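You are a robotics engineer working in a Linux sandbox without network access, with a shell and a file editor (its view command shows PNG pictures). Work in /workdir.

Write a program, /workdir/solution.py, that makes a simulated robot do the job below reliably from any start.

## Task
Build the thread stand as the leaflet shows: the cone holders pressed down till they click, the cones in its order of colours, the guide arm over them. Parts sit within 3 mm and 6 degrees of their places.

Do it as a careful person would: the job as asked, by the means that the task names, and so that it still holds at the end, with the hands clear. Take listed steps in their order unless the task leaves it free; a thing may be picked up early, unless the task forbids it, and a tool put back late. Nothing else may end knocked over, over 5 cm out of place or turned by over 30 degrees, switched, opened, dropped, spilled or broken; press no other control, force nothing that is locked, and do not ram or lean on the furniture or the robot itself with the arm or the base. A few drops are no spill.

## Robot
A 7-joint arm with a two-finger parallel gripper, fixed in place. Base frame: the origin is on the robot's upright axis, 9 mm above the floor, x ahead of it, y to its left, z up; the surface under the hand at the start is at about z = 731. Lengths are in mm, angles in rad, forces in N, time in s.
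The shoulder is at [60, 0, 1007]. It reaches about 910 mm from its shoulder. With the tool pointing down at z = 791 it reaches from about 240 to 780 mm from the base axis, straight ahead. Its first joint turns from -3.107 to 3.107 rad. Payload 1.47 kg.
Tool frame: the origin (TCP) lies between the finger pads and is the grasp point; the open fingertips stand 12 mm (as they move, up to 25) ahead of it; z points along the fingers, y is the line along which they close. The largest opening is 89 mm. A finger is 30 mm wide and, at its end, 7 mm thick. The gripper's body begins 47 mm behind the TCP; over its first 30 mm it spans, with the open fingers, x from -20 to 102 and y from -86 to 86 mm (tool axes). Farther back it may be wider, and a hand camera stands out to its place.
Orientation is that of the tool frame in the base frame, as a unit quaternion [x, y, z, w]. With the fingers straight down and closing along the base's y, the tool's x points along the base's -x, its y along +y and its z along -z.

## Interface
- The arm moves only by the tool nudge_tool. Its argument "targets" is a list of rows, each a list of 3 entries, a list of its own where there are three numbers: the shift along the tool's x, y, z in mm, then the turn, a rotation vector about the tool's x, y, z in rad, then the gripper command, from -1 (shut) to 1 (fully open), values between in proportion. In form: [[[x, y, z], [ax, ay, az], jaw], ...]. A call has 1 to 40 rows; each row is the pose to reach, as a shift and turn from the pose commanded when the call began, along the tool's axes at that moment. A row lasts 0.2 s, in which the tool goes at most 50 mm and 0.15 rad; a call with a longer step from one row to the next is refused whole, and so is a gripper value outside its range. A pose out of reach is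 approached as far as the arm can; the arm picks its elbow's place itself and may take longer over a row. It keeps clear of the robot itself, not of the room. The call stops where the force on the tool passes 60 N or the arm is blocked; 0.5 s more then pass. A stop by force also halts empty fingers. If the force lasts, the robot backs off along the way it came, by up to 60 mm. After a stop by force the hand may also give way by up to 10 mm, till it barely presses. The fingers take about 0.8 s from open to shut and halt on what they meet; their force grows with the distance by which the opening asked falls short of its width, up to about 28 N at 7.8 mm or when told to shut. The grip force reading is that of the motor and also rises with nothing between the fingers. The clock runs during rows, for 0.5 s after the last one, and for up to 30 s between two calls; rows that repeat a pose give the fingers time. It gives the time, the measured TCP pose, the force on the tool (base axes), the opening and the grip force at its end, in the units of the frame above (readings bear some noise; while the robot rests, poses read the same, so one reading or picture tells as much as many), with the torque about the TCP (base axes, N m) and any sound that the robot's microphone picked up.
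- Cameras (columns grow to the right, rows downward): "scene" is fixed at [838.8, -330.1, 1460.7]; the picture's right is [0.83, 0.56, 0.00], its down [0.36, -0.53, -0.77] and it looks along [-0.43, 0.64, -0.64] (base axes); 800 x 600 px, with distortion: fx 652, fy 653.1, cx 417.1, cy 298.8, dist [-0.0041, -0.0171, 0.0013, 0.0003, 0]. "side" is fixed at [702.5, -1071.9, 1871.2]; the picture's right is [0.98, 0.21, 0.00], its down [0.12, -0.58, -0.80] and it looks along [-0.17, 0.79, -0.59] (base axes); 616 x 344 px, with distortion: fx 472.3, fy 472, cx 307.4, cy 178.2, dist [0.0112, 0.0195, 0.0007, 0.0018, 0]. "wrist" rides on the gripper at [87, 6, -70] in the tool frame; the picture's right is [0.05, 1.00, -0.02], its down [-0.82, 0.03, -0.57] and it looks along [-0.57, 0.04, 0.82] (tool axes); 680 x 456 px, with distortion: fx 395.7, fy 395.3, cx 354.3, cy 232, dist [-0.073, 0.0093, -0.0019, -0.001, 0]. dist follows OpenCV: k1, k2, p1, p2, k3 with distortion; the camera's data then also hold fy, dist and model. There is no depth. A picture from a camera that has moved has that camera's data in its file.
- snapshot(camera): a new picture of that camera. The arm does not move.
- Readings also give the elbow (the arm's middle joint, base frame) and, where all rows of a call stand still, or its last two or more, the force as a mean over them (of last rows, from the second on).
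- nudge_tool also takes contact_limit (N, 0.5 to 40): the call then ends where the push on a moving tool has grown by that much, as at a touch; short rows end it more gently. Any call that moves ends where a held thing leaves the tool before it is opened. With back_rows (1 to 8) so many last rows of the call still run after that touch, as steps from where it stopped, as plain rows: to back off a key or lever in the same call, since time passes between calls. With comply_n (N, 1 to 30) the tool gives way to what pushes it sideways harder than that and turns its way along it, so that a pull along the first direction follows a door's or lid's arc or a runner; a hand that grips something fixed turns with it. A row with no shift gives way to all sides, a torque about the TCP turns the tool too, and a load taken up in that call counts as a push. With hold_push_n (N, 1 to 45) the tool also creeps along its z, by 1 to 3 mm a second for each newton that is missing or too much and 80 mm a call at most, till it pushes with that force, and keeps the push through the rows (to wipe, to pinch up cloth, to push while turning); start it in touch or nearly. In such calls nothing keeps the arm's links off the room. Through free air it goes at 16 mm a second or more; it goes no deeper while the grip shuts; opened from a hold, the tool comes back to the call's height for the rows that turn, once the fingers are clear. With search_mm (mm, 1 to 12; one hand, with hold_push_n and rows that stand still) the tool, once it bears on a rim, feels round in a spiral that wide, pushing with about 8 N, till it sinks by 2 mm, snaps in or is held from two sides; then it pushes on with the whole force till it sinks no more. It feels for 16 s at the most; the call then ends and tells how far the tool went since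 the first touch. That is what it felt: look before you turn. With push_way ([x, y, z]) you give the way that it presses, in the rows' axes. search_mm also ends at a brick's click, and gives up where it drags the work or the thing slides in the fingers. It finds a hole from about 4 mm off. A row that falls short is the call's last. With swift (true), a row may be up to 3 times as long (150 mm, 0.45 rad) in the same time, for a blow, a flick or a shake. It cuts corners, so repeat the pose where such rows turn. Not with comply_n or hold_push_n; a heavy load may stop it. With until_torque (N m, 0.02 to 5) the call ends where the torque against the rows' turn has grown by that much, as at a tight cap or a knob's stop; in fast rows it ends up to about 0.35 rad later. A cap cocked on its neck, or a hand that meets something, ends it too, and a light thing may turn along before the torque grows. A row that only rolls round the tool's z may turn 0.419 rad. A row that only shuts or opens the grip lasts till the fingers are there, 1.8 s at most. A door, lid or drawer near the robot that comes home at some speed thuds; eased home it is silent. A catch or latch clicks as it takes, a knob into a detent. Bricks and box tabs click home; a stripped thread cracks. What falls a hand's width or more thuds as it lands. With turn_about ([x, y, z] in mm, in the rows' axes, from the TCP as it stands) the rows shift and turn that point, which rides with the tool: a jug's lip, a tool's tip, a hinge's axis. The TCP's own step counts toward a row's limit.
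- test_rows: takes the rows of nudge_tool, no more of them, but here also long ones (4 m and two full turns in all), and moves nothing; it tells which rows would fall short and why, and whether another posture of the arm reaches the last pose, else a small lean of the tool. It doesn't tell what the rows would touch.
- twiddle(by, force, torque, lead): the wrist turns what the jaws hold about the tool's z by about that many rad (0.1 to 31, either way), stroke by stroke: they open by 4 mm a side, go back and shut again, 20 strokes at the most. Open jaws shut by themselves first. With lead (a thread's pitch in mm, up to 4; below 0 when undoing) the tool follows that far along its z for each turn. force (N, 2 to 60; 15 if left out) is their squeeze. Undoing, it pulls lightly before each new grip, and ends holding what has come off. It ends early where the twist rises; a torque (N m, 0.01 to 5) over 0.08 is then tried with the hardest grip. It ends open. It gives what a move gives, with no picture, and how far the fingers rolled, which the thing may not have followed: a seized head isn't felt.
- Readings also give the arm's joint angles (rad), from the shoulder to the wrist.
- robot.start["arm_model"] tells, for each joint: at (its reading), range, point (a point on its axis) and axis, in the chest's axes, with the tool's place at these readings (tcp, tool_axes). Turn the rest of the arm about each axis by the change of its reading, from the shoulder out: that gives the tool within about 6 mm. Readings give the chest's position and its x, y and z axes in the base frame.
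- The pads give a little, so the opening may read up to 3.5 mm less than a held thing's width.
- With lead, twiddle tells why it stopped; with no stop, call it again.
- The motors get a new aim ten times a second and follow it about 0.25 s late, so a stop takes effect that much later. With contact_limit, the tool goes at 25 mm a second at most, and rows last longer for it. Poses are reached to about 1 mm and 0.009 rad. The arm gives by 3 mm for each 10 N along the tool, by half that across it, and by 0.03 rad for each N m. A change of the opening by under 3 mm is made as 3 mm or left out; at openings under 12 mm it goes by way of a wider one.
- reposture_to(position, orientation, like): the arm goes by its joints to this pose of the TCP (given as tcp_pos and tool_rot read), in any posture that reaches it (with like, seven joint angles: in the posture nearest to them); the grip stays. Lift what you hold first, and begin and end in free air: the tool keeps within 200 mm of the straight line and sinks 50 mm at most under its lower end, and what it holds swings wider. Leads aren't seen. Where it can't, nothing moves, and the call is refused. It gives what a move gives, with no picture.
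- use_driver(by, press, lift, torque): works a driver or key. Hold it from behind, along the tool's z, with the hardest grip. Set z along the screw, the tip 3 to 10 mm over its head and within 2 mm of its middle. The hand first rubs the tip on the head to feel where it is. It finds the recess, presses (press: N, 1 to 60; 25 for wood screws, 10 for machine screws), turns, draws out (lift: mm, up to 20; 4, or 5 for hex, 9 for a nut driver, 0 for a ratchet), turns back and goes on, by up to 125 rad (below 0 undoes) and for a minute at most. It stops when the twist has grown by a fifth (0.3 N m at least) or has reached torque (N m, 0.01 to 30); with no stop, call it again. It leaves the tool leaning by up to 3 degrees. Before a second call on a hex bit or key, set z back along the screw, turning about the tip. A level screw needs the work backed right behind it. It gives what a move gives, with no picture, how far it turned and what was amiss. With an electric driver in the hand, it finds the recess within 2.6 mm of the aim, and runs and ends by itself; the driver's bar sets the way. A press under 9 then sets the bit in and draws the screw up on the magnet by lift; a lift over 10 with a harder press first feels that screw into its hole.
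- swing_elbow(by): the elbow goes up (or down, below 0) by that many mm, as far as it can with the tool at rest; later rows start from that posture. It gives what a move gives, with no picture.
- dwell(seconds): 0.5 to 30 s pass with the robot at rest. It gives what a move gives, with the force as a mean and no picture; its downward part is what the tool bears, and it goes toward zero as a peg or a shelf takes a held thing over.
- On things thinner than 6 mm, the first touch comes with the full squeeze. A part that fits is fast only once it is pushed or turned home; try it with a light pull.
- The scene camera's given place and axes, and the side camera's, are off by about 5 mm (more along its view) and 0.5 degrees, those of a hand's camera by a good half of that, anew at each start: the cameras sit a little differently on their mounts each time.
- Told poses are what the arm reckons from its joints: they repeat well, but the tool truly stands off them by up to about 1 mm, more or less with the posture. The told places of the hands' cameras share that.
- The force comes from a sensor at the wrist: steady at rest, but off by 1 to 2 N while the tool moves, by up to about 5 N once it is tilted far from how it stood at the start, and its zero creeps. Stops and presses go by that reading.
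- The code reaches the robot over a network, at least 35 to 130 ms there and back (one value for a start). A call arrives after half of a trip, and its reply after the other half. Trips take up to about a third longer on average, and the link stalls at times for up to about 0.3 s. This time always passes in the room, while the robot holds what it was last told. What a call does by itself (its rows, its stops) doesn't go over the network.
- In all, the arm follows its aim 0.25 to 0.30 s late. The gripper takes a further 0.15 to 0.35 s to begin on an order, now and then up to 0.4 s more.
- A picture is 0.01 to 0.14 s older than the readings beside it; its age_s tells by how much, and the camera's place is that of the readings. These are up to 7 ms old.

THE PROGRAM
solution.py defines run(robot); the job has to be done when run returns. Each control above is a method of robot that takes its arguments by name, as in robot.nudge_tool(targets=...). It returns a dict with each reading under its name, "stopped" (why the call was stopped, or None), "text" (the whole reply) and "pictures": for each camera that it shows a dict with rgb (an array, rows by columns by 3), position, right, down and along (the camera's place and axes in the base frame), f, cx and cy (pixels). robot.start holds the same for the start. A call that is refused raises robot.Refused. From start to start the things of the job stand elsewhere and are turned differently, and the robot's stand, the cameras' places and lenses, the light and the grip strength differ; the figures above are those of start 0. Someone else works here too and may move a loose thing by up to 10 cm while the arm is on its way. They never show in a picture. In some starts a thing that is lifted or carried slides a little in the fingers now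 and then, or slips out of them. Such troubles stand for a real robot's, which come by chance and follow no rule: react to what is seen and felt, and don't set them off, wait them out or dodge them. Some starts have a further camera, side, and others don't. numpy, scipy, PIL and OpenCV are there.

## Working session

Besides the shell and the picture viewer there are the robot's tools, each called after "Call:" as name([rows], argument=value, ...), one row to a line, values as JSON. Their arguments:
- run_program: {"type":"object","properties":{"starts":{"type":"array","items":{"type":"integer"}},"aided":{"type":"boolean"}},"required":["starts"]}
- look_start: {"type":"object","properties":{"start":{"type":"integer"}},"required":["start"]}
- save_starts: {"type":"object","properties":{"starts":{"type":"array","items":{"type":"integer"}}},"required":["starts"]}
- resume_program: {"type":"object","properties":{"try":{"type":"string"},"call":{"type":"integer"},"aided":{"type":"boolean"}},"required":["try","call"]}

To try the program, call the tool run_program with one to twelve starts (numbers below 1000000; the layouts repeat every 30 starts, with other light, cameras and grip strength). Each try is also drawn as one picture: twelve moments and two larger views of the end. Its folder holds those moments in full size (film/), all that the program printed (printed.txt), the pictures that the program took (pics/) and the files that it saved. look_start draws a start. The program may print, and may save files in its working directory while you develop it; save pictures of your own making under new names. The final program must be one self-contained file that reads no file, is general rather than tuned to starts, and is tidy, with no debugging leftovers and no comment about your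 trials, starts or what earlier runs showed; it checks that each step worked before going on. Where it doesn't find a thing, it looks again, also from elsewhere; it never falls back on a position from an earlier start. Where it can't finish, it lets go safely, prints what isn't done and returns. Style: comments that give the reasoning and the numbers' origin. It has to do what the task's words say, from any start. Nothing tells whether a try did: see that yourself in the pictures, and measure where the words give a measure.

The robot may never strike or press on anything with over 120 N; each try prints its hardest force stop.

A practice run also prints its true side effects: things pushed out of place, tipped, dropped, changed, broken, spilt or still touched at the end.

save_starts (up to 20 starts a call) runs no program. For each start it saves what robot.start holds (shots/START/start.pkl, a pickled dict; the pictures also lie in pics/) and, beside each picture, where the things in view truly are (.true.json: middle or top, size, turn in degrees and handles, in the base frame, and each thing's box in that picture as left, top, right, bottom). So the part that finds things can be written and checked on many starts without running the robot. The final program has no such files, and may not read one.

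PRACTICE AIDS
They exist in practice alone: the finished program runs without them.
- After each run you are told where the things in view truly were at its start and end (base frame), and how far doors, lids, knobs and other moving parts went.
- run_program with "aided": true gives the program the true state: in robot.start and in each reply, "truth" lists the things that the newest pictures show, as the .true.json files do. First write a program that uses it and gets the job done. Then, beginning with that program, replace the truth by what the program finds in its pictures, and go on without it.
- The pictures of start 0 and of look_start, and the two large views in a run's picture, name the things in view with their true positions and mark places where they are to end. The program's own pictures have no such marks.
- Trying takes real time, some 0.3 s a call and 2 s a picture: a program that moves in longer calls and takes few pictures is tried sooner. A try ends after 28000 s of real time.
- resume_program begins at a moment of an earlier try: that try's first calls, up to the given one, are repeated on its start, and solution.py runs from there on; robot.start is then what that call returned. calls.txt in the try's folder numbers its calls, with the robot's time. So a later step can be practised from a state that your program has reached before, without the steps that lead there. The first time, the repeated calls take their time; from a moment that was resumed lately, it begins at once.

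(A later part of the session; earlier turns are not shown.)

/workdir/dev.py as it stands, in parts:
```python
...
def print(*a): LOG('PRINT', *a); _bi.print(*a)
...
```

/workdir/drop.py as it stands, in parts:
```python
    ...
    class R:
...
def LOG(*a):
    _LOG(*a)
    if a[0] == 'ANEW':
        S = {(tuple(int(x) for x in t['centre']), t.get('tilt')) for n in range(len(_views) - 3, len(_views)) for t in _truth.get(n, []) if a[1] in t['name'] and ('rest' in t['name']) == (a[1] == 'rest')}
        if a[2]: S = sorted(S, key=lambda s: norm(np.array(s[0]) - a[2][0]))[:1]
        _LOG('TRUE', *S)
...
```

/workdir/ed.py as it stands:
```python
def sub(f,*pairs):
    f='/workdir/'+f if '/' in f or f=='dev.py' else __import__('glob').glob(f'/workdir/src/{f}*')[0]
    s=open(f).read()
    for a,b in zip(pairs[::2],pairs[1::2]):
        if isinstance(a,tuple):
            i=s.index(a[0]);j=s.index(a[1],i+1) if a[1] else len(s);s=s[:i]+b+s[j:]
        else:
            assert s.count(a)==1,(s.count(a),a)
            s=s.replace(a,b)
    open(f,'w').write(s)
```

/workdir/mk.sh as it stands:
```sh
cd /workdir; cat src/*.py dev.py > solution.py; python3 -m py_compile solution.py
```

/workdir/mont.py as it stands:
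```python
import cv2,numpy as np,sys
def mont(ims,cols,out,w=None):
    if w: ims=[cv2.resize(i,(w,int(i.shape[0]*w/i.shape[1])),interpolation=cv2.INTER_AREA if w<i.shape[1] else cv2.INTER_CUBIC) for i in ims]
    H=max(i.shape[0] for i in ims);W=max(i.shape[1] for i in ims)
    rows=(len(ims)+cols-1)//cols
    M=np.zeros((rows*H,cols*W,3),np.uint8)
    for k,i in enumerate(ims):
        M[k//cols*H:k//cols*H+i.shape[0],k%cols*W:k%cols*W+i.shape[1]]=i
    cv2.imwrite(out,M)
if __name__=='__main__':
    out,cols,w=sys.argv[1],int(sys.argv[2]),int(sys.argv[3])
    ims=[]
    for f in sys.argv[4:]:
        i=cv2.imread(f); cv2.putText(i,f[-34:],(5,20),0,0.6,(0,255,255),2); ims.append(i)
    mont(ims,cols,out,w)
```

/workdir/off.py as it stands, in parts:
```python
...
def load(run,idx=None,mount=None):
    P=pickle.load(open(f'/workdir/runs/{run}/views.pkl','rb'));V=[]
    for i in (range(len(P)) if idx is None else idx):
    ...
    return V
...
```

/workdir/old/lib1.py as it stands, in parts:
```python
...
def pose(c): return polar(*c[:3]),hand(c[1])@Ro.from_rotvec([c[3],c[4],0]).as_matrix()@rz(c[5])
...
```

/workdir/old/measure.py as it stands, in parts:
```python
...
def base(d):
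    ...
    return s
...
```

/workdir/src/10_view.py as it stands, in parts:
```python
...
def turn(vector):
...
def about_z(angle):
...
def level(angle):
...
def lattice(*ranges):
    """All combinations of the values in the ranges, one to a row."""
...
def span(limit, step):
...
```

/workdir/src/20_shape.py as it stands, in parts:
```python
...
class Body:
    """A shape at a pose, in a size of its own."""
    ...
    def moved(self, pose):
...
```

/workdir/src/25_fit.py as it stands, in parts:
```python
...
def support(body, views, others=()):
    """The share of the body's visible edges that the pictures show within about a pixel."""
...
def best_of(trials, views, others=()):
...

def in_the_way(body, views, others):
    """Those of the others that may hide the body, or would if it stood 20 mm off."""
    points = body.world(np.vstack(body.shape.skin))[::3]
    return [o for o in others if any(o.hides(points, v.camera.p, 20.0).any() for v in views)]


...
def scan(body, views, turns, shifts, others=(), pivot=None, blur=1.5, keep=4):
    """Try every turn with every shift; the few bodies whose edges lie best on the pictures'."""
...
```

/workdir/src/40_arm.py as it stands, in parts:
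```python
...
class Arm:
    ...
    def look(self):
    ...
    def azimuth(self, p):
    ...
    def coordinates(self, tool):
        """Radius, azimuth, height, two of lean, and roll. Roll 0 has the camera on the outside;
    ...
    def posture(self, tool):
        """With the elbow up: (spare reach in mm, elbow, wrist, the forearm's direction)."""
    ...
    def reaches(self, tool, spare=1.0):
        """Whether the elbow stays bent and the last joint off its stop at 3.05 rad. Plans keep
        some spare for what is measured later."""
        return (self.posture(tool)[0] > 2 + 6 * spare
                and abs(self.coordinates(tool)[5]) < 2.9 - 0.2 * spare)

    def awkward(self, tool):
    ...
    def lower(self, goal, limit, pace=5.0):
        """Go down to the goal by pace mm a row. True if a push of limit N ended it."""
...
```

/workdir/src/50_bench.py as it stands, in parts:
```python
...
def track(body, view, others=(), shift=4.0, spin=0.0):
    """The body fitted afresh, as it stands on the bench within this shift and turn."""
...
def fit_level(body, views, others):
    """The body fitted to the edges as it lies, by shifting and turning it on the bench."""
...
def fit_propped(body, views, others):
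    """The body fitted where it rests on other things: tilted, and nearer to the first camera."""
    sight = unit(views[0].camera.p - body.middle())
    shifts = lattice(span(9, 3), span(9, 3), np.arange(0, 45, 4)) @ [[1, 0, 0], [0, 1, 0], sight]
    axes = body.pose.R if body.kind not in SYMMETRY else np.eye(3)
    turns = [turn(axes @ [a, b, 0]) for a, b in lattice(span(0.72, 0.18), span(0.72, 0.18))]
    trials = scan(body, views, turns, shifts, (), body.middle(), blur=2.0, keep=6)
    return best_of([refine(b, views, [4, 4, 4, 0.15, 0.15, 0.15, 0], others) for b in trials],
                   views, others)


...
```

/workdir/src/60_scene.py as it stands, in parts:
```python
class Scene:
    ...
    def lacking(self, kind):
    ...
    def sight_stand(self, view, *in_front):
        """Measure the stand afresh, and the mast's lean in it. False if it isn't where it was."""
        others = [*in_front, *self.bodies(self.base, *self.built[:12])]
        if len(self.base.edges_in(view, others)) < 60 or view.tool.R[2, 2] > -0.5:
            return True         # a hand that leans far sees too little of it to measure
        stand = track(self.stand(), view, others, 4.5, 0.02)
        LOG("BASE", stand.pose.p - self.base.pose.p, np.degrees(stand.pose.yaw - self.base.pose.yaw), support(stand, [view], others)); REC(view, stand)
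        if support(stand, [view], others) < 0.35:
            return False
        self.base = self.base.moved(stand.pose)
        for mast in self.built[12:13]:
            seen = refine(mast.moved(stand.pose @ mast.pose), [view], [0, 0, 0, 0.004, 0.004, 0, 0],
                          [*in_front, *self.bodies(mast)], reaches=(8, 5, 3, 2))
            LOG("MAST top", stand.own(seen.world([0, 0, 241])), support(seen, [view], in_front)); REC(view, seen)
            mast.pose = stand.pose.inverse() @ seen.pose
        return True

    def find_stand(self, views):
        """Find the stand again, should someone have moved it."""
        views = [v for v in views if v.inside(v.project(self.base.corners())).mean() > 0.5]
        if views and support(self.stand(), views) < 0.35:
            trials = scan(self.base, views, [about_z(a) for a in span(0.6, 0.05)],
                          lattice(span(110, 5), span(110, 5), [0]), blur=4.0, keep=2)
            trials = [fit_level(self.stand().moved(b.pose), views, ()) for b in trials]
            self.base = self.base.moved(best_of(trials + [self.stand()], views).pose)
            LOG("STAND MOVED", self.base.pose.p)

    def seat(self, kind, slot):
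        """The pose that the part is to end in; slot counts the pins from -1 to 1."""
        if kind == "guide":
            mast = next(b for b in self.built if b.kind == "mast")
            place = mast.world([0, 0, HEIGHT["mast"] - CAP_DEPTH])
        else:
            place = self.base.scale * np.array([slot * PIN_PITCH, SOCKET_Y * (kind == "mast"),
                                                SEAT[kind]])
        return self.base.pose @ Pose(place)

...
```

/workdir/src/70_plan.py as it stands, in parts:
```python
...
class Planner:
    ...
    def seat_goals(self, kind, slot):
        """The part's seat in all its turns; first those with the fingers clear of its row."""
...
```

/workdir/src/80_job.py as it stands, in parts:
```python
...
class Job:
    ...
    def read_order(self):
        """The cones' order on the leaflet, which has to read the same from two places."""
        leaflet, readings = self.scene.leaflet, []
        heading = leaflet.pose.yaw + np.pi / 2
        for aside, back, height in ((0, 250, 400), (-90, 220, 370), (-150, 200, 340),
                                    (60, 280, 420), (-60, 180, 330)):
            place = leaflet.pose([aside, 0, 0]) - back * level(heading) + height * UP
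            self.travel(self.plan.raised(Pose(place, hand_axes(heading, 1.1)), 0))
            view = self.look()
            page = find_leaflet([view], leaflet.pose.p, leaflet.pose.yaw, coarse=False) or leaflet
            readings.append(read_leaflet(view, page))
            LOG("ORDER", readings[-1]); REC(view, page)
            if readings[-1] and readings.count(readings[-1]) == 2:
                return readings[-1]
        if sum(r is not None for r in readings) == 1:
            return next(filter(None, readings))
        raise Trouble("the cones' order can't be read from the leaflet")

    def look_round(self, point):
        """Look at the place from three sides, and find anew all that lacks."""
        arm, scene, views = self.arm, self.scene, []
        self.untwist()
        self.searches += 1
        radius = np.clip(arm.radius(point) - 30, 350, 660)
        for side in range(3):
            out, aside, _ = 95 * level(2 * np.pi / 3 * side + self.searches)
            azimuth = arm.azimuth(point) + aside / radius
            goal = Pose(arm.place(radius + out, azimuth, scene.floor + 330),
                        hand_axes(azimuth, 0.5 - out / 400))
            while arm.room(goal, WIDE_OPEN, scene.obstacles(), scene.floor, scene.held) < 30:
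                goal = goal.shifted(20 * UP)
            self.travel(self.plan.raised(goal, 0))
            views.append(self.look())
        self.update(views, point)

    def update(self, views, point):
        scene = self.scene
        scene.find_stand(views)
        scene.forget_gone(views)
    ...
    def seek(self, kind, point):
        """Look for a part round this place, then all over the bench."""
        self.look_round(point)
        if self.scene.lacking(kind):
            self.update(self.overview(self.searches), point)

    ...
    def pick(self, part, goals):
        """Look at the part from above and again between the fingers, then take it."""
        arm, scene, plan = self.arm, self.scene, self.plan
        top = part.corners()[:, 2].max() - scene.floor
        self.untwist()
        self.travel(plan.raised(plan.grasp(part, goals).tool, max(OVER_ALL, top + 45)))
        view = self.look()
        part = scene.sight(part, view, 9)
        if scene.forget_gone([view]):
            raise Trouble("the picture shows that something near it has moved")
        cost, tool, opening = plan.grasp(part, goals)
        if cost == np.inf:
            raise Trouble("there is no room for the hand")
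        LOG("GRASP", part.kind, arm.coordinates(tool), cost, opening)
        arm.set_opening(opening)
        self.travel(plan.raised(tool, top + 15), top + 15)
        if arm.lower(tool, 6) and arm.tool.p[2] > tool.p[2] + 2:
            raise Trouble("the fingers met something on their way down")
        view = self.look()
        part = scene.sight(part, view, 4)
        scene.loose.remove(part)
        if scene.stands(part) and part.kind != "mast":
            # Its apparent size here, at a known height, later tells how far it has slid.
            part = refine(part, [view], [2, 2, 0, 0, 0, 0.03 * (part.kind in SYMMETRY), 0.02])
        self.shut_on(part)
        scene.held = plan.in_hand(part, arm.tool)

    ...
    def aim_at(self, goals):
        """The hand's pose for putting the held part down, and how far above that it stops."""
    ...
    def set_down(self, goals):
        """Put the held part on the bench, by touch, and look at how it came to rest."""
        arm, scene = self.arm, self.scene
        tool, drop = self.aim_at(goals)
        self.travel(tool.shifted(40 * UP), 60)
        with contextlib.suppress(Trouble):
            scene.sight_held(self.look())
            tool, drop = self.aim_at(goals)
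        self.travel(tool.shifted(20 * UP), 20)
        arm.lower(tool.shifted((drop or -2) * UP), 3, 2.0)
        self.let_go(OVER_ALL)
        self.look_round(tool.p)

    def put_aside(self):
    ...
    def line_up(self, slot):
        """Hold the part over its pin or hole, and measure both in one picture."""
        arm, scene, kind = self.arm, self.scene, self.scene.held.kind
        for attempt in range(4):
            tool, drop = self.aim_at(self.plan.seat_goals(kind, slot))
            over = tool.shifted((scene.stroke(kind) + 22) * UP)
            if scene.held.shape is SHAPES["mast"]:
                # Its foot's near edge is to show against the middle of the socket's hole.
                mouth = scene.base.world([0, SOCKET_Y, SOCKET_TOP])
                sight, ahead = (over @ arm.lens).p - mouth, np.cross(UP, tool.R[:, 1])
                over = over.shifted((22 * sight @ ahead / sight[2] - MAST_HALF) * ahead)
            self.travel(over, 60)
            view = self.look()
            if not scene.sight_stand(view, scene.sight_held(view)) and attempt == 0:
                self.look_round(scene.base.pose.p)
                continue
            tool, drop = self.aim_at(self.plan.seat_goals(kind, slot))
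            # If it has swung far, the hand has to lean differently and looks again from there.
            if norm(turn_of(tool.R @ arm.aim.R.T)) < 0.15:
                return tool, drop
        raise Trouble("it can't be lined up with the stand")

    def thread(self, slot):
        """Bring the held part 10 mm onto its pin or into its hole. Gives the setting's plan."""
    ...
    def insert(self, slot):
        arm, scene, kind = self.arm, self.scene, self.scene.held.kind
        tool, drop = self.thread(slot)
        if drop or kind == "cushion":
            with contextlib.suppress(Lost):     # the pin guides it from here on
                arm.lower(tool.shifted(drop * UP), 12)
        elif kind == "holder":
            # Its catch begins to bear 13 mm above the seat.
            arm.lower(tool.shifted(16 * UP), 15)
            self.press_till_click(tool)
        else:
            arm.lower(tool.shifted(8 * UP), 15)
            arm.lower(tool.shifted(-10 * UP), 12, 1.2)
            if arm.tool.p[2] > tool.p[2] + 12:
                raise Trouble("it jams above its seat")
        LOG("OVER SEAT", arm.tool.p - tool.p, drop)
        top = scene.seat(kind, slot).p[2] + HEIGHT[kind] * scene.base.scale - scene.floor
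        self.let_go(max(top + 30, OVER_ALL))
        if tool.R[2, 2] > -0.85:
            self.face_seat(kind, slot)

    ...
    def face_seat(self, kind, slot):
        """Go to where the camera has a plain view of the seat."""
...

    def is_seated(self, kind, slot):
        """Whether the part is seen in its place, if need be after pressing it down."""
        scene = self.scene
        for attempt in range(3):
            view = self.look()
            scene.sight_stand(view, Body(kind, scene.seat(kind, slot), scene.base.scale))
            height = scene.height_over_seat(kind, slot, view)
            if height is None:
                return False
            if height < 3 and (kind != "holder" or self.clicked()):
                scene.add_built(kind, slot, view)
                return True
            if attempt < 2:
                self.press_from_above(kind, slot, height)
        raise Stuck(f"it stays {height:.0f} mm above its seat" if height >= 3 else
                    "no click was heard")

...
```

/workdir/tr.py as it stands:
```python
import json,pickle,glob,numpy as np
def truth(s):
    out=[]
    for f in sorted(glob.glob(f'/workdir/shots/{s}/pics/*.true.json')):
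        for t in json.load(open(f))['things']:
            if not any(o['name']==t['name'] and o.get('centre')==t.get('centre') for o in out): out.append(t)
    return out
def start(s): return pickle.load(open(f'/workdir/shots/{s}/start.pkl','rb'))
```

```bash
cd /workdir && grep -n "" runs/023_start6/log.txt | sed -n '440,446p' | cut -c1-400; grep -n "out of reach" runs/023_start6/calls.txt | head -3 | cut -c1-600; python3 -c "
import pickle
s=pickle.load(open('shots/0/start.pkl','rb'))
m=s['arm_model']
for k in m: print(k, m[k])
"; cat dev.py; cat t11.py
```

```text
440:ANEW gold (array([297.84,  33.8 , 764.06]), 1.6707963267948966)
441:TRUE ((298, 34, 763), 95)
442:ROUTE 135.0 0 60.0
443:    476.2 glide<travel<pick<mount [295.6  37.7 921.3] F [-0.7  0.4  0.4] op 88.8 0.0 q3 -0.7/-1.2 914 {'out of reach, approached as far as the arm can': 'row 9 (row 9: joint 2, 4 at its end (1 is at the shoulder); short by 17.0 mm and 0.017 rad)'} 
444:PRINT gold cone: the arm fell short of its goal
445:    477.4 grip<recover<mount [296.3  37.  921.2] F [-0.6  0.6  0.4] op 88.8 0.0 q3 -0.7/-1.2 916  
446:    479.1 glide<recover<mount [295.9  37.2 961.7] F [-0.5  0.5  0.2] op 88.8 0.1 q3 -0.5/-1.1 980  
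at [1.11038, -0.19234, -0.00698, 2.0361, -0.00227, 1.29748, -2.03593]
range [[-3.05433, 3.05433], [-2.02458, 2.05949], [-3.05433, 3.05433], [-0.05236, 3.15905], [-3.05433, 3.05433], [-1.65806, 3.10669], [-3.05433, 3.05433]]
point [[60.0, 0.0, 0.0], [60.0, 0.0, 0.0], [35.1, -50.2, 287.6], [58.4, -4.2, 297.6], [216.3, 309.0, 279.9], [216.3, 309.0, 279.9], [250.6, 376.8, 182.9]]
axis [[0.0, 0.0, 1.0], [-0.8959, 0.4444, 0.0], [-0.0849, -0.1712, 0.9816], [-0.8928, 0.4505, 0.0013], [0.4335, 0.8598, -0.2697], [-0.893, 0.45, -0.0009], [0.0009, -0.0002, -1.0]]
slides [False, False, False, False, False, False, False]
tcp [250.8, 376.8, 33.1]
tool_axes [[-1.0, 0.0016, -0.0009], [0.0016, 1.0, -0.0002], [0.0009, -0.0002, -1.0]]

# ======== DEV ========
import pickle as _pk, time as _tm, traceback as _tb, builtins as _bi
np.set_printoptions(precision=2, suppress=True, linewidth=200, legacy='1.25')
_log = open('log.txt', 'w'); _views = []
def LOG(*a): _bi.print(*[round(float(x), 3) if isinstance(x, (float, np.floating)) else x for x in a], file=_log, flush=True)
def print(*a): LOG('PRINT', *a); _bi.print(*a)
_look, _read, _run = Arm.look, Arm.read, run
def _who(n=3): return '<'.join(f.name for f in _tb.extract_stack()[::-1] if f.name not in ('follow','look','run','move') and f.name[0] not in '_<')[:30]
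def _l(self):
    v = _look(self)
    _views.append(dict(rgb=cv2.imencode('.png', v.rgb)[1], position=v.told.p, right=v.told.R[:, 0], down=v.told.R[:, 1], along=v.told.R[:, 2], f=v.focal[0], fy=v.focal[1], cx=v.centre[0], cy=v.centre[1], dist=v.dist, p=v.tool.p, R=v.tool.R, opening=v.opening, mount=self.mount.copy(), tag=_who(), bodies=[]))
    v.rec = _views[-1]; v.n = len(_views) - 1
    LOG('  VIEW', v.n, _who())
    return v
_skip = ('text','time_s','tcp_pos','tool_rot','ft_force','moment','opening','grasp_force','joint angles','elbow',"joints allow a turn about the tool's z of",'chest position','chest axes','truth','pictures','arm_model')
def _r(self, reply):
    _read(self, reply)
    LOG('   ', reply['time_s'], _who(), self.tool.p, 'F', self.force, 'op', reply['opening'], reply['grasp_force'], 'q3', '%.1f/%.1f' % (reply['joint angles'][2], reply['joint angles'][4]), int(reply['elbow'][2]), {k: v for k, v in reply.items() if k not in _skip and v is not None and k != 'mean force' and k[:7] != 'stopped'} or '', (reply['stopped'] or '')[:52])
    return reply
_follow = Arm.follow
def _f(self, poses, **k):
    r = _follow(self, poses, **k)
    if not r and norm(self.tool.p - poses[-1].p) > 1.2: LOG('      miss', self.tool.p - poses[-1].p)
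    return r
Arm.look, Arm.read, Arm.follow = _l, _r, _f
def REC(view, body):
    if body is not None and hasattr(view, 'rec'): view.rec['bodies'].append((body.kind, body.pose.p, body.pose.R, body.scale))
def run(robot):
    t0 = _tm.time()
    try: _run(robot)
    except Exception as e: LOG('CRASH', _tb.format_exc()); _bi.print('CRASH', repr(e)[:150])
    finally:
        _pk.dump(_views, open('views.pkl', 'wb')); LOG('real', _tm.time() - t0, 'cpu', _tm.process_time())
from off import *
import sys
LOG=lambda *a:None
import off; off.LOG=LOG
def scene_of(run):
    st=int(run.split('start')[1]); V=load(run,range(5)); painted(V,st%30)
    B=V[0].bodies; base=[b for b in B if b.kind=='base'][0]
    sc=Scene(find_top(V,base.pose.p),base); sc.leaflet=[b for b in B if b.kind=='leaflet'][0]
    sc.loose=[b for b in B if b.kind not in('base','leaflet')]
    return sc,Arm(FakeRobot(st%30))
STEPS=[(k,s) for k in('dish','cushion','holder') for s in(-1,0,1)]+list(zip(CONES,(-1,0,1)))+[('mast',0),('guide',0)]
def case(sc0,arm,rng,kinds,near_stand):
    sc=copy.copy(sc0); sc.loose=list(sc0.loose); sc.built=[]
    n=rng.choice([i for i,s in enumerate(STEPS) if s[0] in kinds])
    for k,s in STEPS[:n]:
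        sc.loose.remove(sc.of_kind(k)[0]); sc.built.append(Body(k,sc.base.pose.inverse()@sc.seat(k,s),sc.base.scale))
    k,s=STEPS[n]; old=sc.of_kind(k)[0]; sc.loose.remove(old)
    for _ in range(3000):
        if k=='mast': b=laid(Body('mast',Pose(R=turn([np.pi/2,0,0])),sc.base.scale,SHAPES['fallen mast']),sc.floor)
        else:
            W=ways_of_lying(sc.model(k)); b=W[{'dish':rng.choice([0,2]),'cushion':0,'guide':rng.choice([0,1])}.get(k,rng.choice([1,1,1,1,1,1,1,2]))]
        at=(sc.base.middle()+rng.normal(0,70,3)) if near_stand else old.middle()+rng.uniform(0,.6)*(sc.seat(k,s).p-old.middle())+rng.normal(0,60,3)
        b=b.moved(Pose(b.pose.p,about_z(rng.uniform(0,6.28))@b.pose.R)); b=b.moved(b.pose.shifted((at-b.middle())*[1,1,0]))
        o=sc.base.own(b.middle())
        if abs(o[0])<130 and -41<o[1]<83: b=b.moved(b.pose.shifted(PLATE_TOP*sc.base.scale*UP))
        skin=b.world(np.vstack(b.shape.skin))
        if within(sc.top,b.middle())>30 and arm.radius(b.middle())<790 and min(min(x.distance(skin).min(),b.distance(x.world(np.vstack(x.shape.skin))).min()) for x in sc.bodies())>-0.5: break
    others=sc.of_kind(k); sc.loose=[x for x in sc.loose if x not in others]+[Body('rest',x.pose,x.scale,x.shape) for x in others]+[b]
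    return sc,k,s,b
def play(sc,arm,k,s):
    job=Job.__new__(Job); job.arm,job.scene,job.plan=arm,sc,Planner(arm,sc); out=''
    for i in range(4):
        job.stopovers=i
        try: part,goals,direct=job.choose(k,s)
        except Trouble: return out+'X'
        tool=job.plan.grasp(part,goals).tool; held=job.plan.in_hand(part,tool)
        t2=job.plan.setting(held,goals,sc.obstacles(part))[0]
        out+=('D' if direct else 's')+"'"*(int(arm.awkward(tool))+int(arm.awkward(t2)))
        if direct: return out
        new=held.moved(t2@held.pose)
        if k in('dish','guide') and new.pose.tilt>1: new=Body(k,Pose(new.pose.p,about_z(new.pose.yaw)).at_height(sc.floor),new.scale)
        elif k in('dish','guide'): new=Body(k,new.pose,new.scale)
        elif new.pose.tilt>1 and k!='mast':
            ax=new.pose.R[:,2]; new=laid(new.moved(Pose(new.pose.p,shortest_turn(ax,unit(unit(ax*[1,1,0])-0.1*UP))@new.pose.R)),sc.floor)
        sc.replace(part,new)
    return out+'L'
if __name__=='__main__':
    from collections import Counter
    kinds=sys.argv[1].split(','); near=int(sys.argv[2]); C=Counter(); t0=time.time(); worst=0
    for run in sorted(glob.glob('runs/020_*')):
        sc0,arm=scene_of(run[5:]); rng=np.random.default_rng(1)
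        for _ in range(int(sys.argv[3])):
            sc,k,s,b=case(sc0,arm,rng,kinds,near); t=time.time(); C['%.1f %s'%(b.pose.tilt,play(sc,arm,k,s))]+=1; worst=max(worst,time.time()-t)
    print(kinds,near,sorted(C.items()),round(time.time()-t0),round(worst))
```

```bash
cd /workdir && cat > t16.py <<'E'
import glob,re,numpy as np,collections
D=collections.defaultdict(list)
for f in sorted(glob.glob('runs/02[0-3]_*/log.txt')):
    step='';tag=''
    for i,l in enumerate(open(f)):
        if l.startswith('====='): step=l.split()[1]
        if l.startswith('  VIEW'): tag=l.split()[2][:7]
        if l.startswith('BASE'):
            n=[float(x) for x in re.findall(r'-?\d+\.?\d*(?:e-?\d+)?',l)]
            k='cone' if step in('gold','rust','navy') else step
            D[k,tag].append((n[-1],np.hypot(n[0],n[1]),f[5:-8],i+1))
for k,v in sorted(D.items()):
    s=np.array([x[0] for x in v]); d=np.array([x[1] for x in v])
    print(k,len(v),np.percentile(s,[0,2,10,50]).round(2),np.percentile(d,[50,90,98,100]).round(1),[(round(x[0],2),round(x[1],1),x[2],x[3]) for x in v if x[0]<0.45 or x[1]>2.5][:5])
E
python3 t16.py
```

```text
('cone', 'is_seat') 66 [0.53 0.55 0.58 0.68] [0.3 0.9 1.8 2.5] [(0.58, np.float64(2.5), '022_start4', 618)]
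('cone', 'line_up') 65 [0.58 0.61 0.64 0.7 ] [0.6 1.4 2.2 2.7] [(0.7, np.float64(2.7), '022_start4', 605)]
('cushion', 'is_seat') 97 [0.46 0.48 0.62 0.71] [0.2 0.6 1.  1.3] []
('cushion', 'line_up') 88 [0.44 0.45 0.65 0.72] [0.5 1.  1.4 3.8] [(0.43, np.float64(3.8), '020_start26', 381)]
('dish', 'is_seat') 92 [0.39 0.44 0.55 0.71] [0.3 0.8 1.4 3. ] [(0.44, np.float64(1.4), '020_start26', 107), (0.43, np.float64(3.0), '020_start26', 304), (0.39, np.float64(0.8), '020_start26', 362)]
('dish', 'line_up') 94 [0.38 0.49 0.55 0.65] [0.4 0.8 1.9 4.4] [(0.38, np.float64(1.9), '020_start26', 98), (0.4, np.float64(2.4), '020_start26', 295), (0.63, np.float64(4.4), '020_start26', 349)]
('guide', 'is_seat') 20 [0.57 0.58 0.63 0.71] [0.2 0.4 0.7 0.8] []
('guide', 'line_up') 74 [0.57 0.59 0.62 0.66] [0.2 0.6 1.4 1.6] []
('holder', 'is_seat') 90 [0.55 0.6  0.63 0.71] [0.3 0.9 1.7 2.6] [(0.83, np.float64(2.6), '022_start1', 408)]
('holder', 'line_up') 81 [0.59 0.6  0.63 0.69] [0.5 0.9 1.9 3. ] [(0.72, np.float64(3.0), '022_start1', 386), (0.64, np.float64(2.6), '022_start4', 423)]
('mast', 'is_seat') 32 [0.23 0.47 0.63 0.7 ] [0.4 1.6 2.7 3.6] [(0.69, np.float64(3.6), '022_start20', 1061), (0.23, np.float64(2.2), '023_start23', 902)]
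('mast', 'line_up') 26 [0.   0.   0.   0.65] [0.2 1.1 3.  4.6] [(0.0, np.float64(0.0), '021_start89', 671), (0.0, np.float64(0.0), '021_start89', 690), (0.0, np.float64(0.0), '022_start10', 673), (0.0, np.float64(0.0), '022_start10', 687), (0.67, np.float64(4.6), '022_start20', 1049)]
```

```bash
cd /workdir && cp -r src old/src_023 && cat > /tmp/e.py <<'E'
from ed import sub
sub('40', '''        """Whether the elbow stays bent and the last joint off its stop at 3.05 rad. Plans keep
        some spare for what is measured later."""
        return (self.posture(tool)[0] > 2 + 6 * spare
                and abs(self.coordinates(tool)[5]) < 2.9 - 0.2 * spare)
''', '''        """Whether the elbow is neither straight nor folded shut, and the last joint off its stop
        at 3.05 rad. Plans keep some spare for what is measured later."""
        slack, _, wrist, _ = self.posture(tool)
        ahead = (wrist - self.shoulder) @ level(self.azimuth(tool.p))
        return (slack > 2 + 6 * spare and ahead > 135 + 15 * spare
                and abs(self.coordinates(tool)[5]) < 2.9 - 0.2 * spare)
''')
sub('50', '''    turns = [turn(axes @ [a, b, 0]) for a, b in lattice(span(0.72, 0.18), span(0.72, 0.18))]
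''', '''    turns = [turn(axes @ [a, b, 0]) for a, b in lattice(span(0.72, 0.18), span(0.72, 0.18))]
    if np.sin(body.pose.tilt) > 0.7:    # its colour hardly tells a lying part's two ends apart
        turns += [about_z(np.pi) @ R for R in turns]
''')
sub('60', '''        stand = track(self.stand(), view, others, 4.5, 0.02)
''', '''        stand = track(self.stand(), view, others, 4.5, 0.02)
        if support(stand, [view], others) < 0.5:
            shoved = track(self.stand(), view, others, 18, 0.06)
            stand = unless_beaten(stand, shoved, [view], others)
''', ('''        if views and support(self.stand(), views) < 0.35:''', '''    def seat(self, kind, slot):'''), '''        if views and support(self.stand(), views) < 0.5:
            trials = scan(self.base, views, [about_z(a) for a in span(0.6, 0.05)],
                          lattice(span(110, 5), span(110, 5), [0]), blur=4.0, keep=2)
            trials = [fit_level(self.stand().moved(b.pose), views, ()) for b in trials]
            old = self.base.pose.p  # LOG
            self.base = self.base.moved(unless_beaten(self.stand(), best_of(trials, views), views).pose)
            LOG("STAND MOVED", self.base.pose.p - old)

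''')
sub('25', '''def in_the_way(''', '''def unless_beaten(body, rival, views, others=()):
    """The body, or its rival if that fits clearly better."""
    better = support(rival, views, others) > support(body, views, others) + 0.1
    return rival if better else body


def in_the_way(''')
sub('80', '''    def look_round(self, point):
        """Look at the place from three sides, and find anew all that lacks."""
''', '''    def views_of(self, point):
        """Pictures of the place from three sides."""
''', '''            views.append(self.look())
        self.update(views, point)

    def update(self, views, point):
''', '''            views.append(self.look())
        return views

    def update(self, views, point):
        """Find anew all that has moved or lacks; what fell, fell from this point."""
''', '''        self.look_round(point)
        if self.scene.lacking(kind):''', '''        self.update(self.views_of(point), point)
        if self.scene.lacking(kind):''',
'''        if arm.lower(tool, 6) and arm.tool.p[2] > tool.p[2] + 2:
''', '''        if arm.lower(tool, 6) and arm.tool.p[2] > tool.p[2] + 2:
            scene.loose.remove(part)    # it doesn't lie as was thought, and is to be sought again
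''', '''        self.look_round(tool.p)
''', '''        self.update(self.views_of(tool.p), tool.p)
''', '''                self.look_round(scene.base.pose.p)
''', '''                self.update(self.views_of(scene.base.pose.p), scene.base.pose.p)
''', '''        tool, drop = self.thread(slot)
''', '''        leans = self.aim_at(self.plan.seat_goals(kind, slot))[0].R[2, 2] > -0.85
        if leans:       # then the camera sees little of the stand, so that is measured first
            self.face_seat(kind, slot)
            self.look_at_seat(kind, slot)
        tool, drop = self.thread(slot)
''', '''    def is_seated(self, kind, slot):''', '''    def look_at_seat(self, kind, slot):
        """A picture in which the stand has been measured, if need be after a search for it."""
        scene = self.scene
        for _ in range(2):
            view = self.look()
            part = (scene.held.moved(view.tool @ scene.held.pose) if scene.held else
                    Body(kind, scene.seat(kind, slot), scene.base.scale))
            if scene.sight_stand(view, part):
                return view
            scene.find_stand(self.views_of(scene.base.pose.p))
            self.face_seat(kind, slot)
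        return self.look()

    def is_seated(self, kind, slot):''', '''            view = self.look()
            scene.sight_stand(view, Body(kind, scene.seat(kind, slot), scene.base.scale))
''', '''            view = self.look_at_seat(kind, slot)
''')
E
python3 /tmp/e.py 2>&1 || (cp /tmp/e.py e_tmp.py && python3 e_tmp.py); grep -n "look_round" src/*.py drop.py; sh mk.sh; cat drop.py; cat src/10_view.py src/20_shape.py
```

```text
# ======== DEV: forced drops ========
DROP_P = dict(dish=0.4, cushion=0.4, holder=0.3, gold=0.3, rust=0.3, navy=0.3, mast=1.0, guide=0.7)
_pending, _rng, _truth, _seen = [], [], {}, set()
_mount, _follow2, _look2, _LOG = Job.mount, Arm.follow, Arm.look, LOG
def _m(self, kind, slot):
    if not _rng: _rng.append(np.random.default_rng(int(abs(self.middle[0]) * 1000 + SEED)))
    _pending[:] = [_rng[0].uniform(0.15, 0.97)] * int(_rng[0].random() < DROP_P[kind])
    return _mount(self, kind, slot)
def _f2(self, poses, **k):
    if _pending and 'line_up' in [f.name for f in _tb.extract_stack()]:
        n = max(2, int(_pending.pop() * (len(poses) - 4)))
        _follow2(self, poses[:n - 1]); self.set_opening(self.opening + 30)
        try: _follow2(self, poses[n - 1:n + 3])
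        except Lost: pass
        LOG('DROP', self.tool.p)
        raise Lost('dropped')
    return _follow2(self, poses, **k)
def _l2(self):
    snap = self.robot.snapshot
    class R:
        def snapshot(_, **k):
            r = snap(**k); T = r.get('truth') or []
            T = T['things'] if isinstance(T, dict) else T
            _truth[len(_views)] = T
            return r
    robot, self.robot = self.robot, R()
    try: return _look2(self)
    finally: self.robot = robot
def LOG(*a):
    _LOG(*a)
    if a[0] == 'ANEW':
        S = {(tuple(int(x) for x in t['centre']), t.get('tilt')) for n in range(len(_views) - 3, len(_views)) for t in _truth.get(n, []) if a[1] in t['name'] and ('rest' in t['name']) == (a[1] == 'rest')}
        if a[2]: S = sorted(S, key=lambda s: norm(np.array(s[0]) - a[2][0]))[:1]
        _LOG('TRUE', *S)
def print(*a):
    LOG('PRINT', *a)
    if a[0][:3] in ('Sto', 'The'): _bi.print(a[0][:70])
Job.mount, Arm.follow, Arm.look = _m, _f2, _l2
# ---------------------------------------------------------------- geometry

UP = np.array([0.0, 0.0, 1.0])


def turn(vector):
    return Rotation.from_rotvec(vector).as_matrix()


def turn_of(matrix):
    return Rotation.from_matrix(matrix).as_rotvec()


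def about_z(angle):
    return turn([0.0, 0.0, angle])


def wrap(angle, period=2 * np.pi):
    return (angle + period / 2) % period - period / 2


def norm(v):
    return np.linalg.norm(v, axis=-1)


def unit(v):
    return v / np.maximum(norm(v), 1e-9)[..., None]


def level(angle):
    return np.array([np.cos(angle), np.sin(angle), 0.0])


def bearing(v):
    return np.arctan2(v[1], v[0])


def shortest_turn(a, b):
    """The least rotation that takes the unit vector a to b."""
    return turn(unit(np.cross(a, b)) * np.arccos(np.clip(a @ b, -1, 1)))


def lattice(*ranges):
    """All combinations of the values in the ranges, one to a row."""
    return np.array(list(itertools.product(*ranges)), float)


def span(limit, step):
    return step * np.arange(-round(limit / step), round(limit / step) + 1)


class Pose:
    """A place p and axes R; pose @ pose chains two, pose(points) maps points."""

    def __init__(self, p=(0, 0, 0), R=None):
        self.p = np.array(p, float)
        self.R = np.eye(3) if R is None else np.array(R, float)

    def __matmul__(self, other):
        return Pose(self(other.p), self.R @ other.R)

    def __call__(self, points):
        return np.asarray(points, float) @ self.R.T + self.p

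    def inverse(self):
        return Pose(-self.p @ self.R, self.R.T)

    def shifted(self, by):
        return Pose(self.p + by, self.R)

    def at_height(self, z):
        return Pose([self.p[0], self.p[1], z], self.R)

    @property
    def yaw(self):
        return bearing(self.R[:, 0])

    @property
    def tilt(self):
        return np.arccos(np.clip(self.R[2, 2], -1, 1))


# ---------------------------------------------------------------- pictures

def told_pose(picture):
    axes = np.column_stack([picture[k] for k in ("right", "down", "along")])
    return Pose(picture["position"], turn(turn_of(axes)))


class View:
    """A picture of the wrist camera, with the camera's place."""

    def __init__(self, picture, tool, opening, mount):
        self.rgb, self.tool, self.opening = picture["rgb"], tool, opening
        self.size = np.array(self.rgb.shape[1::-1])
        self.focal = np.array([picture["f"], picture.get("fy", picture["f"])])
        self.centre = np.array([picture["cx"], picture["cy"]])
        self.dist = np.array(picture.get("dist", np.zeros(5)), float)
        self.told = told_pose(picture)
        self.remount(mount)
        # The square root evens out the contrast of edges on dark and on bright parts.
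        self.tone = cv2.GaussianBlur(np.sqrt(self.rgb.astype(np.float32) + 4), (0, 0), 0.7)
        self.slopes, self.paint = {}, {}

    def remount(self, mount):
        """Correct the told place by the camera's shift and turn on its bracket."""
        self.camera = self.told @ Pose(mount[:3], turn(mount[3:6]))

    def project(self, points):
        c = (np.asarray(points, float) - self.camera.p) @ self.camera.R
        # Clipped because the distortion polynomial folds back far outside the picture.
        xy = np.clip(c[..., :2] / np.maximum(c[..., 2:], 1.0), -1.4, 1.4)
        x, y = xy[..., 0], xy[..., 1]
        k1, k2, p1, p2, k3 = self.dist
        r = x * x + y * y
        g = 1 + r * (k1 + r * (k2 + r * k3))
        bent = np.stack([x * g + 2 * p1 * x * y + p2 * (r + 2 * x * x),
                         y * g + 2 * p2 * x * y + p1 * (r + 2 * y * y)], -1)
        return bent * self.focal + self.centre

    def rays(self, pixels):
        """Lines of sight in the camera's own axes."""
        flat = ((np.asarray(pixels, float) - self.centre) / self.focal).reshape(-1, 1, 2)
        xy = cv2.undistortPoints(flat, np.eye(3), self.dist).reshape(-1, 2)
        return np.column_stack([xy, np.ones(len(xy))])

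    def hit(self, rays, z):
        """Where these lines of sight reach the height z."""
        way = rays @ self.camera.R.T
        return self.camera.p + way * ((z - self.camera.p[2]) / np.minimum(way[:, 2:], -1e-3))

    def inside(self, pixels, margin=3):
        return np.all((pixels > margin) & (pixels < self.size - 1 - margin), axis=-1)


def sample(image, pixels):
    """The image's values at an array of pixels of any shape; 0 outside the picture."""
    flat = pixels.reshape(-1, 2).astype(np.float32)
    grid = np.pad(flat, ((0, 1024 - len(flat) % 1024), (0, 0))).reshape(-1, 1024, 2)
    values = cv2.remap(image, grid, None, cv2.INTER_LINEAR).reshape((-1,) + image.shape[2:])
    return values[:len(flat)].reshape(pixels.shape[:-1] + image.shape[2:])


# ---------------------------------------------------------------- shapes and their fit to pictures

class Shape:
    """A part as convex solids, which hide things, and the edges that it shows."""

    def __init__(self):
        self.solids = []       # each a list of planes (nx, ny, nz, d); inside is n.x < d
        self.corners = []      # the vertices of each solid
        self.flanks = []       # round solids, whose outline depends on the viewpoint
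        self.edges = np.zeros((0, 6))   # point and tangent
        self.skin = []         # points all over each solid, for keeping clear of it

    def line(self, a, b, count=None):
        a, b = np.array(a, float), np.array(b, float)
        count = count or int(np.clip(norm(b - a) / 4, 8, 64))
        points = a + (np.arange(count)[:, None] + 0.5) / count * (b - a)
        self.edges = np.vstack([self.edges, np.hstack([points, np.tile(unit(b - a), (count, 1))])])
        return self

    def ring(self, r, z, x=0.0, y=0.0, count=None):
        a = np.linspace(0, 2 * np.pi, count or int(np.clip(4 * r, 12, 48)), endpoint=False)
        rows = np.column_stack([x + r * np.cos(a), y + r * np.sin(a), z + 0 * a,
                                -np.sin(a), np.cos(a), 0 * a])
        self.edges = np.vstack([self.edges, rows])
        return self

    def frame(self, x0, x1, y0, y1, z, count=None):
        loop = [(x0, y0, z), (x1, y0, z), (x1, y1, z), (x0, y1, z)]
        for i in range(4):
            self.line(loop[i - 1], loop[i], count)
        return self

    def box(self, x0, x1, y0, y1, z0, z1, count=None):
        self.solids.append(np.column_stack([np.vstack([np.eye(3), -np.eye(3)]),
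                                            [x1, y1, z1, -x0, -y0, -z0]]))
        self.corners.append(np.array(list(itertools.product((x0, x1), (y0, y1), (z0, z1)))))
        grid = lattice(*(np.linspace(a, b, int(np.clip((b - a) / 6, 2, 30)))
                         for a, b in ((x0, x1), (y0, y1), (z0, z1))))
        self.skin.append(grid[np.any((grid == [x0, y0, z0]) | (grid == [x1, y1, z1]), axis=1)])
        for x, y in itertools.product((x0, x1), (y0, y1)):
            self.line((x, y, z0), (x, y, z1), count)
        return self.frame(x0, x1, y0, y1, z1, count)

    def cone(self, r0, z0, r1, z1, x=0.0, y=0.0):
        out = np.array([level(a) for a in np.linspace(0, 2 * np.pi, 24, endpoint=False)])
        low, high = [x, y, z0] + r0 * out, [x, y, z1] + r1 * out
        normals = unit(out * (z1 - z0) + UP * (r0 - r1))
        sides = np.column_stack([normals, np.sum(normals * low, axis=1)])
        self.solids.append(np.vstack([sides, [0, 0, 1, z1], [0, 0, -1, -z0]]))
        self.corners.append(np.vstack([low, high]))
        self.skin.append(np.vstack(np.linspace(low, high, int(2 + (z1 - z0) / 10))))
        if z1 - z0 > 15:
            self.flanks.append((x, y, r0, z0, r1, z1))
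        return self

    def joined(self, other, at):
        """This shape with the other standing at that point."""
        both = copy.copy(self)
        both.edges = np.vstack([self.edges, other.edges + [*at, 0, 0, 0]])
        both.solids = self.solids + [planes + np.outer(planes[:, :3] @ at, [0, 0, 0, 1])
                                     for planes in other.solids]
        return both

    def outline(self, eye):
        """All edges, with the lines along which sight from eye grazes the round solids."""
        rows = [self.edges]
        for x, y, r0, z0, r1, z1 in self.flanks:
            to_eye = eye - [x, y, z0]
            ratio = (r0 + (r1 - r0) * to_eye[2] / (z1 - z0)) / max(norm(to_eye[:2]), 1e-6)
            for side in (-1, 1) if abs(ratio) < 0.95 else ():
                out = level(bearing(to_eye) + side * np.arccos(ratio))
                rows.append(Shape().line([x, y, z0] + r0 * out, [x, y, z1] + r1 * out, 14).edges)
        return np.vstack(rows)

    def hides(self, points, eye, grow=-0.4):
        """Which points lie behind the shape. Shrunk a little, it spares its own front edges."""
        hidden = np.zeros(len(points), bool)
        for planes in self.solids:
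            gap = planes[:, 3] + grow - points @ planes[:, :3].T
            rate = (eye - points) @ planes[:, :3].T
            when = gap / np.where(np.abs(rate) < 1e-9, 1e-9, rate)
            enter = np.where(rate <= -1e-9, when, 0).max(axis=1)
            leave = np.where(rate > -1e-9, when, 1).min(axis=1)
            hidden |= enter < leave
        return hidden

    def distance(self, points):
        """A lower bound of each point's distance from the shape."""
        return np.min([(points @ s[:, :3].T - s[:, 3]).max(axis=1) for s in self.solids], axis=0)


class Body:
    """A shape at a pose, in a size of its own."""

    def __init__(self, kind, pose, scale=1.0, shape=None):
        self.kind, self.pose, self.scale = kind, pose, scale
        self.shape = shape or SHAPES[kind]

    def moved(self, pose):
        return Body(self.kind, pose, self.scale, self.shape)

    def world(self, points):
        return self.pose(np.asarray(points, float) * self.scale)

    def own(self, points):
        return self.pose.inverse()(points) / self.scale

    def hides(self, points, eye, grow):
        return self.shape.hides(self.own(points), self.own(eye), grow)

    def distance(self, points):
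        return self.shape.distance(self.own(points)) * self.scale

    def corners(self):
        return self.world(np.vstack(self.shape.corners))

    def middle(self):
        own = np.vstack(self.shape.corners)
        return self.world((own.min(axis=0) + own.max(axis=0)) / 2)

    def edges_in(self, view, others=()):
        """The edge points (own frame) that this picture can show."""
        eye = self.own(view.camera.p)
        edges = self.shape.outline(eye)
        edges = edges[view.inside(view.project(self.world(edges[:, :3])), 5)]
        edges = edges[~self.shape.hides(edges[:, :3], eye)]
        # Counted as a little more shut, the pads don't pass for the edges of what they hold.
        for other in [fingers(view.tool, max(view.opening - 3, 0)), *others]:
            edges = edges[~other.hides(self.world(edges[:, :3]), view.camera.p, 1.0)]
        return edges

    def trace(self, view, edges):
        """The pixels of these edge points and the edges' directions in the picture."""
        pixels = view.project(self.world(edges[:, :3]))
        return pixels, unit(view.project(self.world(edges[:, :3] + 0.1 * edges[:, 3:])) - pixels)

    def silhouette(self, view):
        mask = np.zeros(view.rgb.shape[:2], np.uint8)
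        for corners in self.shape.corners:
            hull = cv2.convexHull(np.round(8 * view.project(self.world(corners))).astype(np.int32))
            cv2.fillConvexPoly(mask, hull, 1, shift=3)
        return mask


def tip_ahead(opening):
    """How far the fingertips stand ahead of the TCP. They swing on links 55 mm long, which
    gives the stated 12 mm when open and 25 mm at the most."""
    return np.sqrt(55.0 ** 2 - (opening / 2 - 9) ** 2) - 30.0


@functools.lru_cache(maxsize=None)
def finger_shape(opening):
    half, tip, shape = opening / 2, tip_ahead(opening), Shape()
    for thick, z0, z1 in ((8, tip - 12, tip), (14, tip - 38, tip - 12), (33, tip - 68, tip - 38)):
        shape.box(-15.5, 15.5, half, half + thick, z0, z1)
        shape.box(-15.5, 15.5, -half - thick, -half, z0, z1)
    return shape


def fingers(tool, opening):
    return Body("fingers", tool, shape=finger_shape(round(opening)))


def contrast_across(view, pixels, along, reach):
    """Edge strength at half-pixel steps across each edge, averaged over 5 px along it."""
    across = along[:, ::-1] * [1, -1]
    steps = np.arange(-reach - 1, reach + 1.01, 0.5)
    grid = (pixels[:, None, None] + steps[:, None, None] * across[:, None, None]
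            + np.array([-2.0, 0.0, 2.0])[:, None] * along[:, None, None])
    profile = sample(view.tone, np.clip(grid, 0, view.size - 1)).mean(axis=2)
    return steps[1:-1], across, norm(profile[:, 2:] - profile[:, :-2])


def match_edges(body, view, others, reach):
    """For each visible edge point: the nearest clear edge of the picture, and its weight."""
    edges = body.edges_in(view, others)
    if len(edges) == 0:
        return edges, np.zeros((0, 2)), np.zeros((0, 2)), np.zeros(0)
    pixels, along = body.trace(view, edges)
    steps, across, strength = contrast_across(view, pixels, along, reach)
    a, b, c = strength[:, :-2], strength[:, 1:-1], strength[:, 2:]
    merit = (b >= a) * (b > c) * b / (b + 0.6) * np.exp(-0.5 * (steps[1:-1] / (0.8 * reach)) ** 2)
    best = merit.argmax(axis=1)
    a, b, c, merit = (v[np.arange(len(best)), best] for v in (a, b, c, merit))
    offset = steps[1:-1][best] + np.clip(0.25 * (a - c) / np.minimum(a + c - 2 * b, -1e-6), -1, 1)
    # Grain alone gives a strength of about 0.1; from 0.5 on an edge counts fully.
    weight = (merit > 0) * np.clip((b - 0.12) / 0.38, 0, 1)
    return edges, pixels + offset[:, None] * across, across, weight
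```

```bash
cd /workdir && grep -n "VIEW" runs/023_start2/log.txt | awk -F: '$1>612 && $1<636'; python3 off.py 023_start2 "$(grep -n VIEW runs/023_start2/log.txt | awk -F'[: ]+' '$1>612 && $1<636 {printf "%s,",$3}' | sed 's/^/[/; s/,$/]/')" 3 420
```

```text
616:  VIEW 80 look_round<seek<recover<mount
621:  VIEW 81 look_round<seek<recover<mount
624:  VIEW 82 look_round<seek<recover<mount
```

View /workdir/v/a.png

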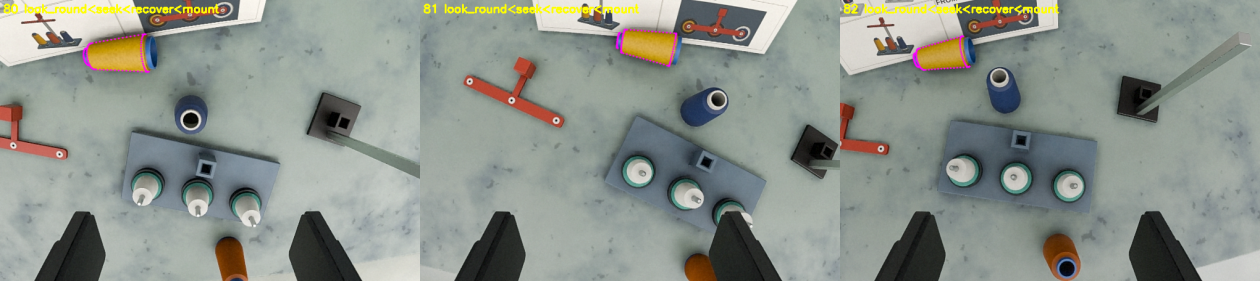

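```bash
cd /workdir && cat mke.sh mkd.sh; cat e4.py; cat off.py; sed -n 606,616p runs/023_start2/log.txt | cut -c1-120; grep -n "" runs/023_start2/calls.txt | sed -n '1,3p' | cut -c1-150
```

```text
cd /workdir; cat src/*.py $1 dev.py > solution.py; python3 -m py_compile solution.py
cd /workdir; (cat src/*.py dev.py drop.py; echo "SEED = $1"; echo "$2") > solution.py; python3 -m py_compile solution.py
def run(robot):
    Z=[0,0,0]
    J=lambda w:max(-1,2*w/89-1)
    arm=Arm.__new__(Arm); arm.robot=robot; arm.heard=''; _read(arm,robot.start)
    def where(tag):
        r=robot.snapshot(camera='wrist'); T=r['truth']; T=T['things'] if isinstance(T,dict) else T
        c=min([t for t in T if 'cushion' in t['name']],key=lambda t:norm(np.array(t['centre'])-arm.tool.p))
        if tag=='0': LOG([t for t in T if 'base' in t['name']],c)
        LOG(tag,arm.tool.p,'cush-tool',np.array(c['centre'])-arm.tool.p,c['size'],'F',arm.force,arm.opening,arm.reply['grasp_force'],(arm.reply.get('stopped') or '')[:40])
    def go(rows): _read(arm,robot.nudge_tool(targets=[[[0,0,z],Z,J(w)] for z,w in rows]))
    where('0')
    go([(1,0),(2,0)]); where('z2')
    for w in (30,34,38,41,44,47):
        go([(0.7,w)]); where(w)
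    for i in range(3):
        go([(1,w),(2,w)]); where('dn')
import glob,sys,time,pickle
LOG=lambda *a: print(*[round(float(x),3) if isinstance(x,float) else x for x in a]); REC=lambda *a: None
for f in sorted(glob.glob('/workdir/src/*.py')): exec(compile(open(f).read(),f,'exec'))
from tr import *
from mont import mont
np.set_printoptions(precision=2,suppress=True,linewidth=200)
def load(run,idx=None,mount=None):
    P=pickle.load(open(f'/workdir/runs/{run}/views.pkl','rb'));V=[]
    for i in (range(len(P)) if idx is None else idx):
        if i>=len(P):break
        p=dict(P[i]);p['rgb']=cv2.imdecode(p['rgb'],1)
        v=View(p,Pose(p['p'],p['R']),p['opening'],P[-1]['mount'] if mount is None else mount);v.tag=p['tag'];v.n=i%len(P)
        v.bodies=[Body(k,Pose(a,R),s) for k,a,R,s in p['bodies']];V.append(v)
    return V
def draw(v,bodies=None,k=1,gam=0.8):
    im=cv2.resize((255*(v.rgb[...,::-1]/255.)**gam).astype(np.uint8),None,fx=k,fy=k,interpolation=cv2.INTER_CUBIC)
    for b in (v.bodies if bodies is None else bodies):
        for q in (b.trace(v,b.edges_in(v))[0]+.5)*k-.5: cv2.circle(im,tuple(int(x) for x in np.round(q*8)),7,(255,0,255),-1,16,3)
    cv2.putText(im,f'{v.n} {v.tag[:30]}',(5,20),0,0.6,(0,255,255),2)
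    return im
class FakeRobot:
    def __init__(s,st): s.start=start(st)
def painted(V,st):
    c=start(st)['pictures']['scene'];m=c['position']+c['along']*(740-c['position'][2])/c['along'][2]
    t=bench_tint(V[:5],m)
    for v in V:v.paint=paints(v,t)
    return V
if __name__=='__main__':
    V=load(sys.argv[1],eval(sys.argv[2]));mont([draw(v) for v in V],int(sys.argv[3]),'/workdir/v/a.png',int(sys.argv[4]))
    620.3 grip<shut_on<pick<mount [786.6 141.2 833.2] F [-0.3 -0.5 -0.7] op 45.6 27.6 q3 -0.4/0.7 1118  
GRIP 45.016 45.6 27.6
ROUTE 285 0 35.468
    628.1 glide<travel<line_up<thread<in [ 518.2  312.3 1122. ] F [-0.2 -0.2 -1.3] op 45.6 26.7 q3 -0.8/0.2 1259  
    629.7 glide<travel<line_up<thread<in [ 467.9  336.5 1120.3] F [-0.5  0.6 -0.6] op 75.9 0.1 q3 -0.9/0.1 1267 {'heard'
DROP [ 467.9  336.5 1120.3]
PRINT gold cone: dropped
    630.9 grip<recover<mount [ 468.3  336.2 1120.2] F [-0.5  0.1 -0.2] op 75.9 0.1 q3 -0.9/0.1 1267  
ROUTE 135.0 0 60.0
    634.7 glide<travel<look_round<seek<r [ 534.5  350.3 1075.3] F [ 0.1 -0.7 -0.7] op 88.8 0.1 q3 -0.7/0.2 1284  
  VIEW 80 look_round<seek<recover<mount
1:1 1.6 s nudge_tool
2:2 5.1 s reposture_to
3:3 5.2 s snapshot
```

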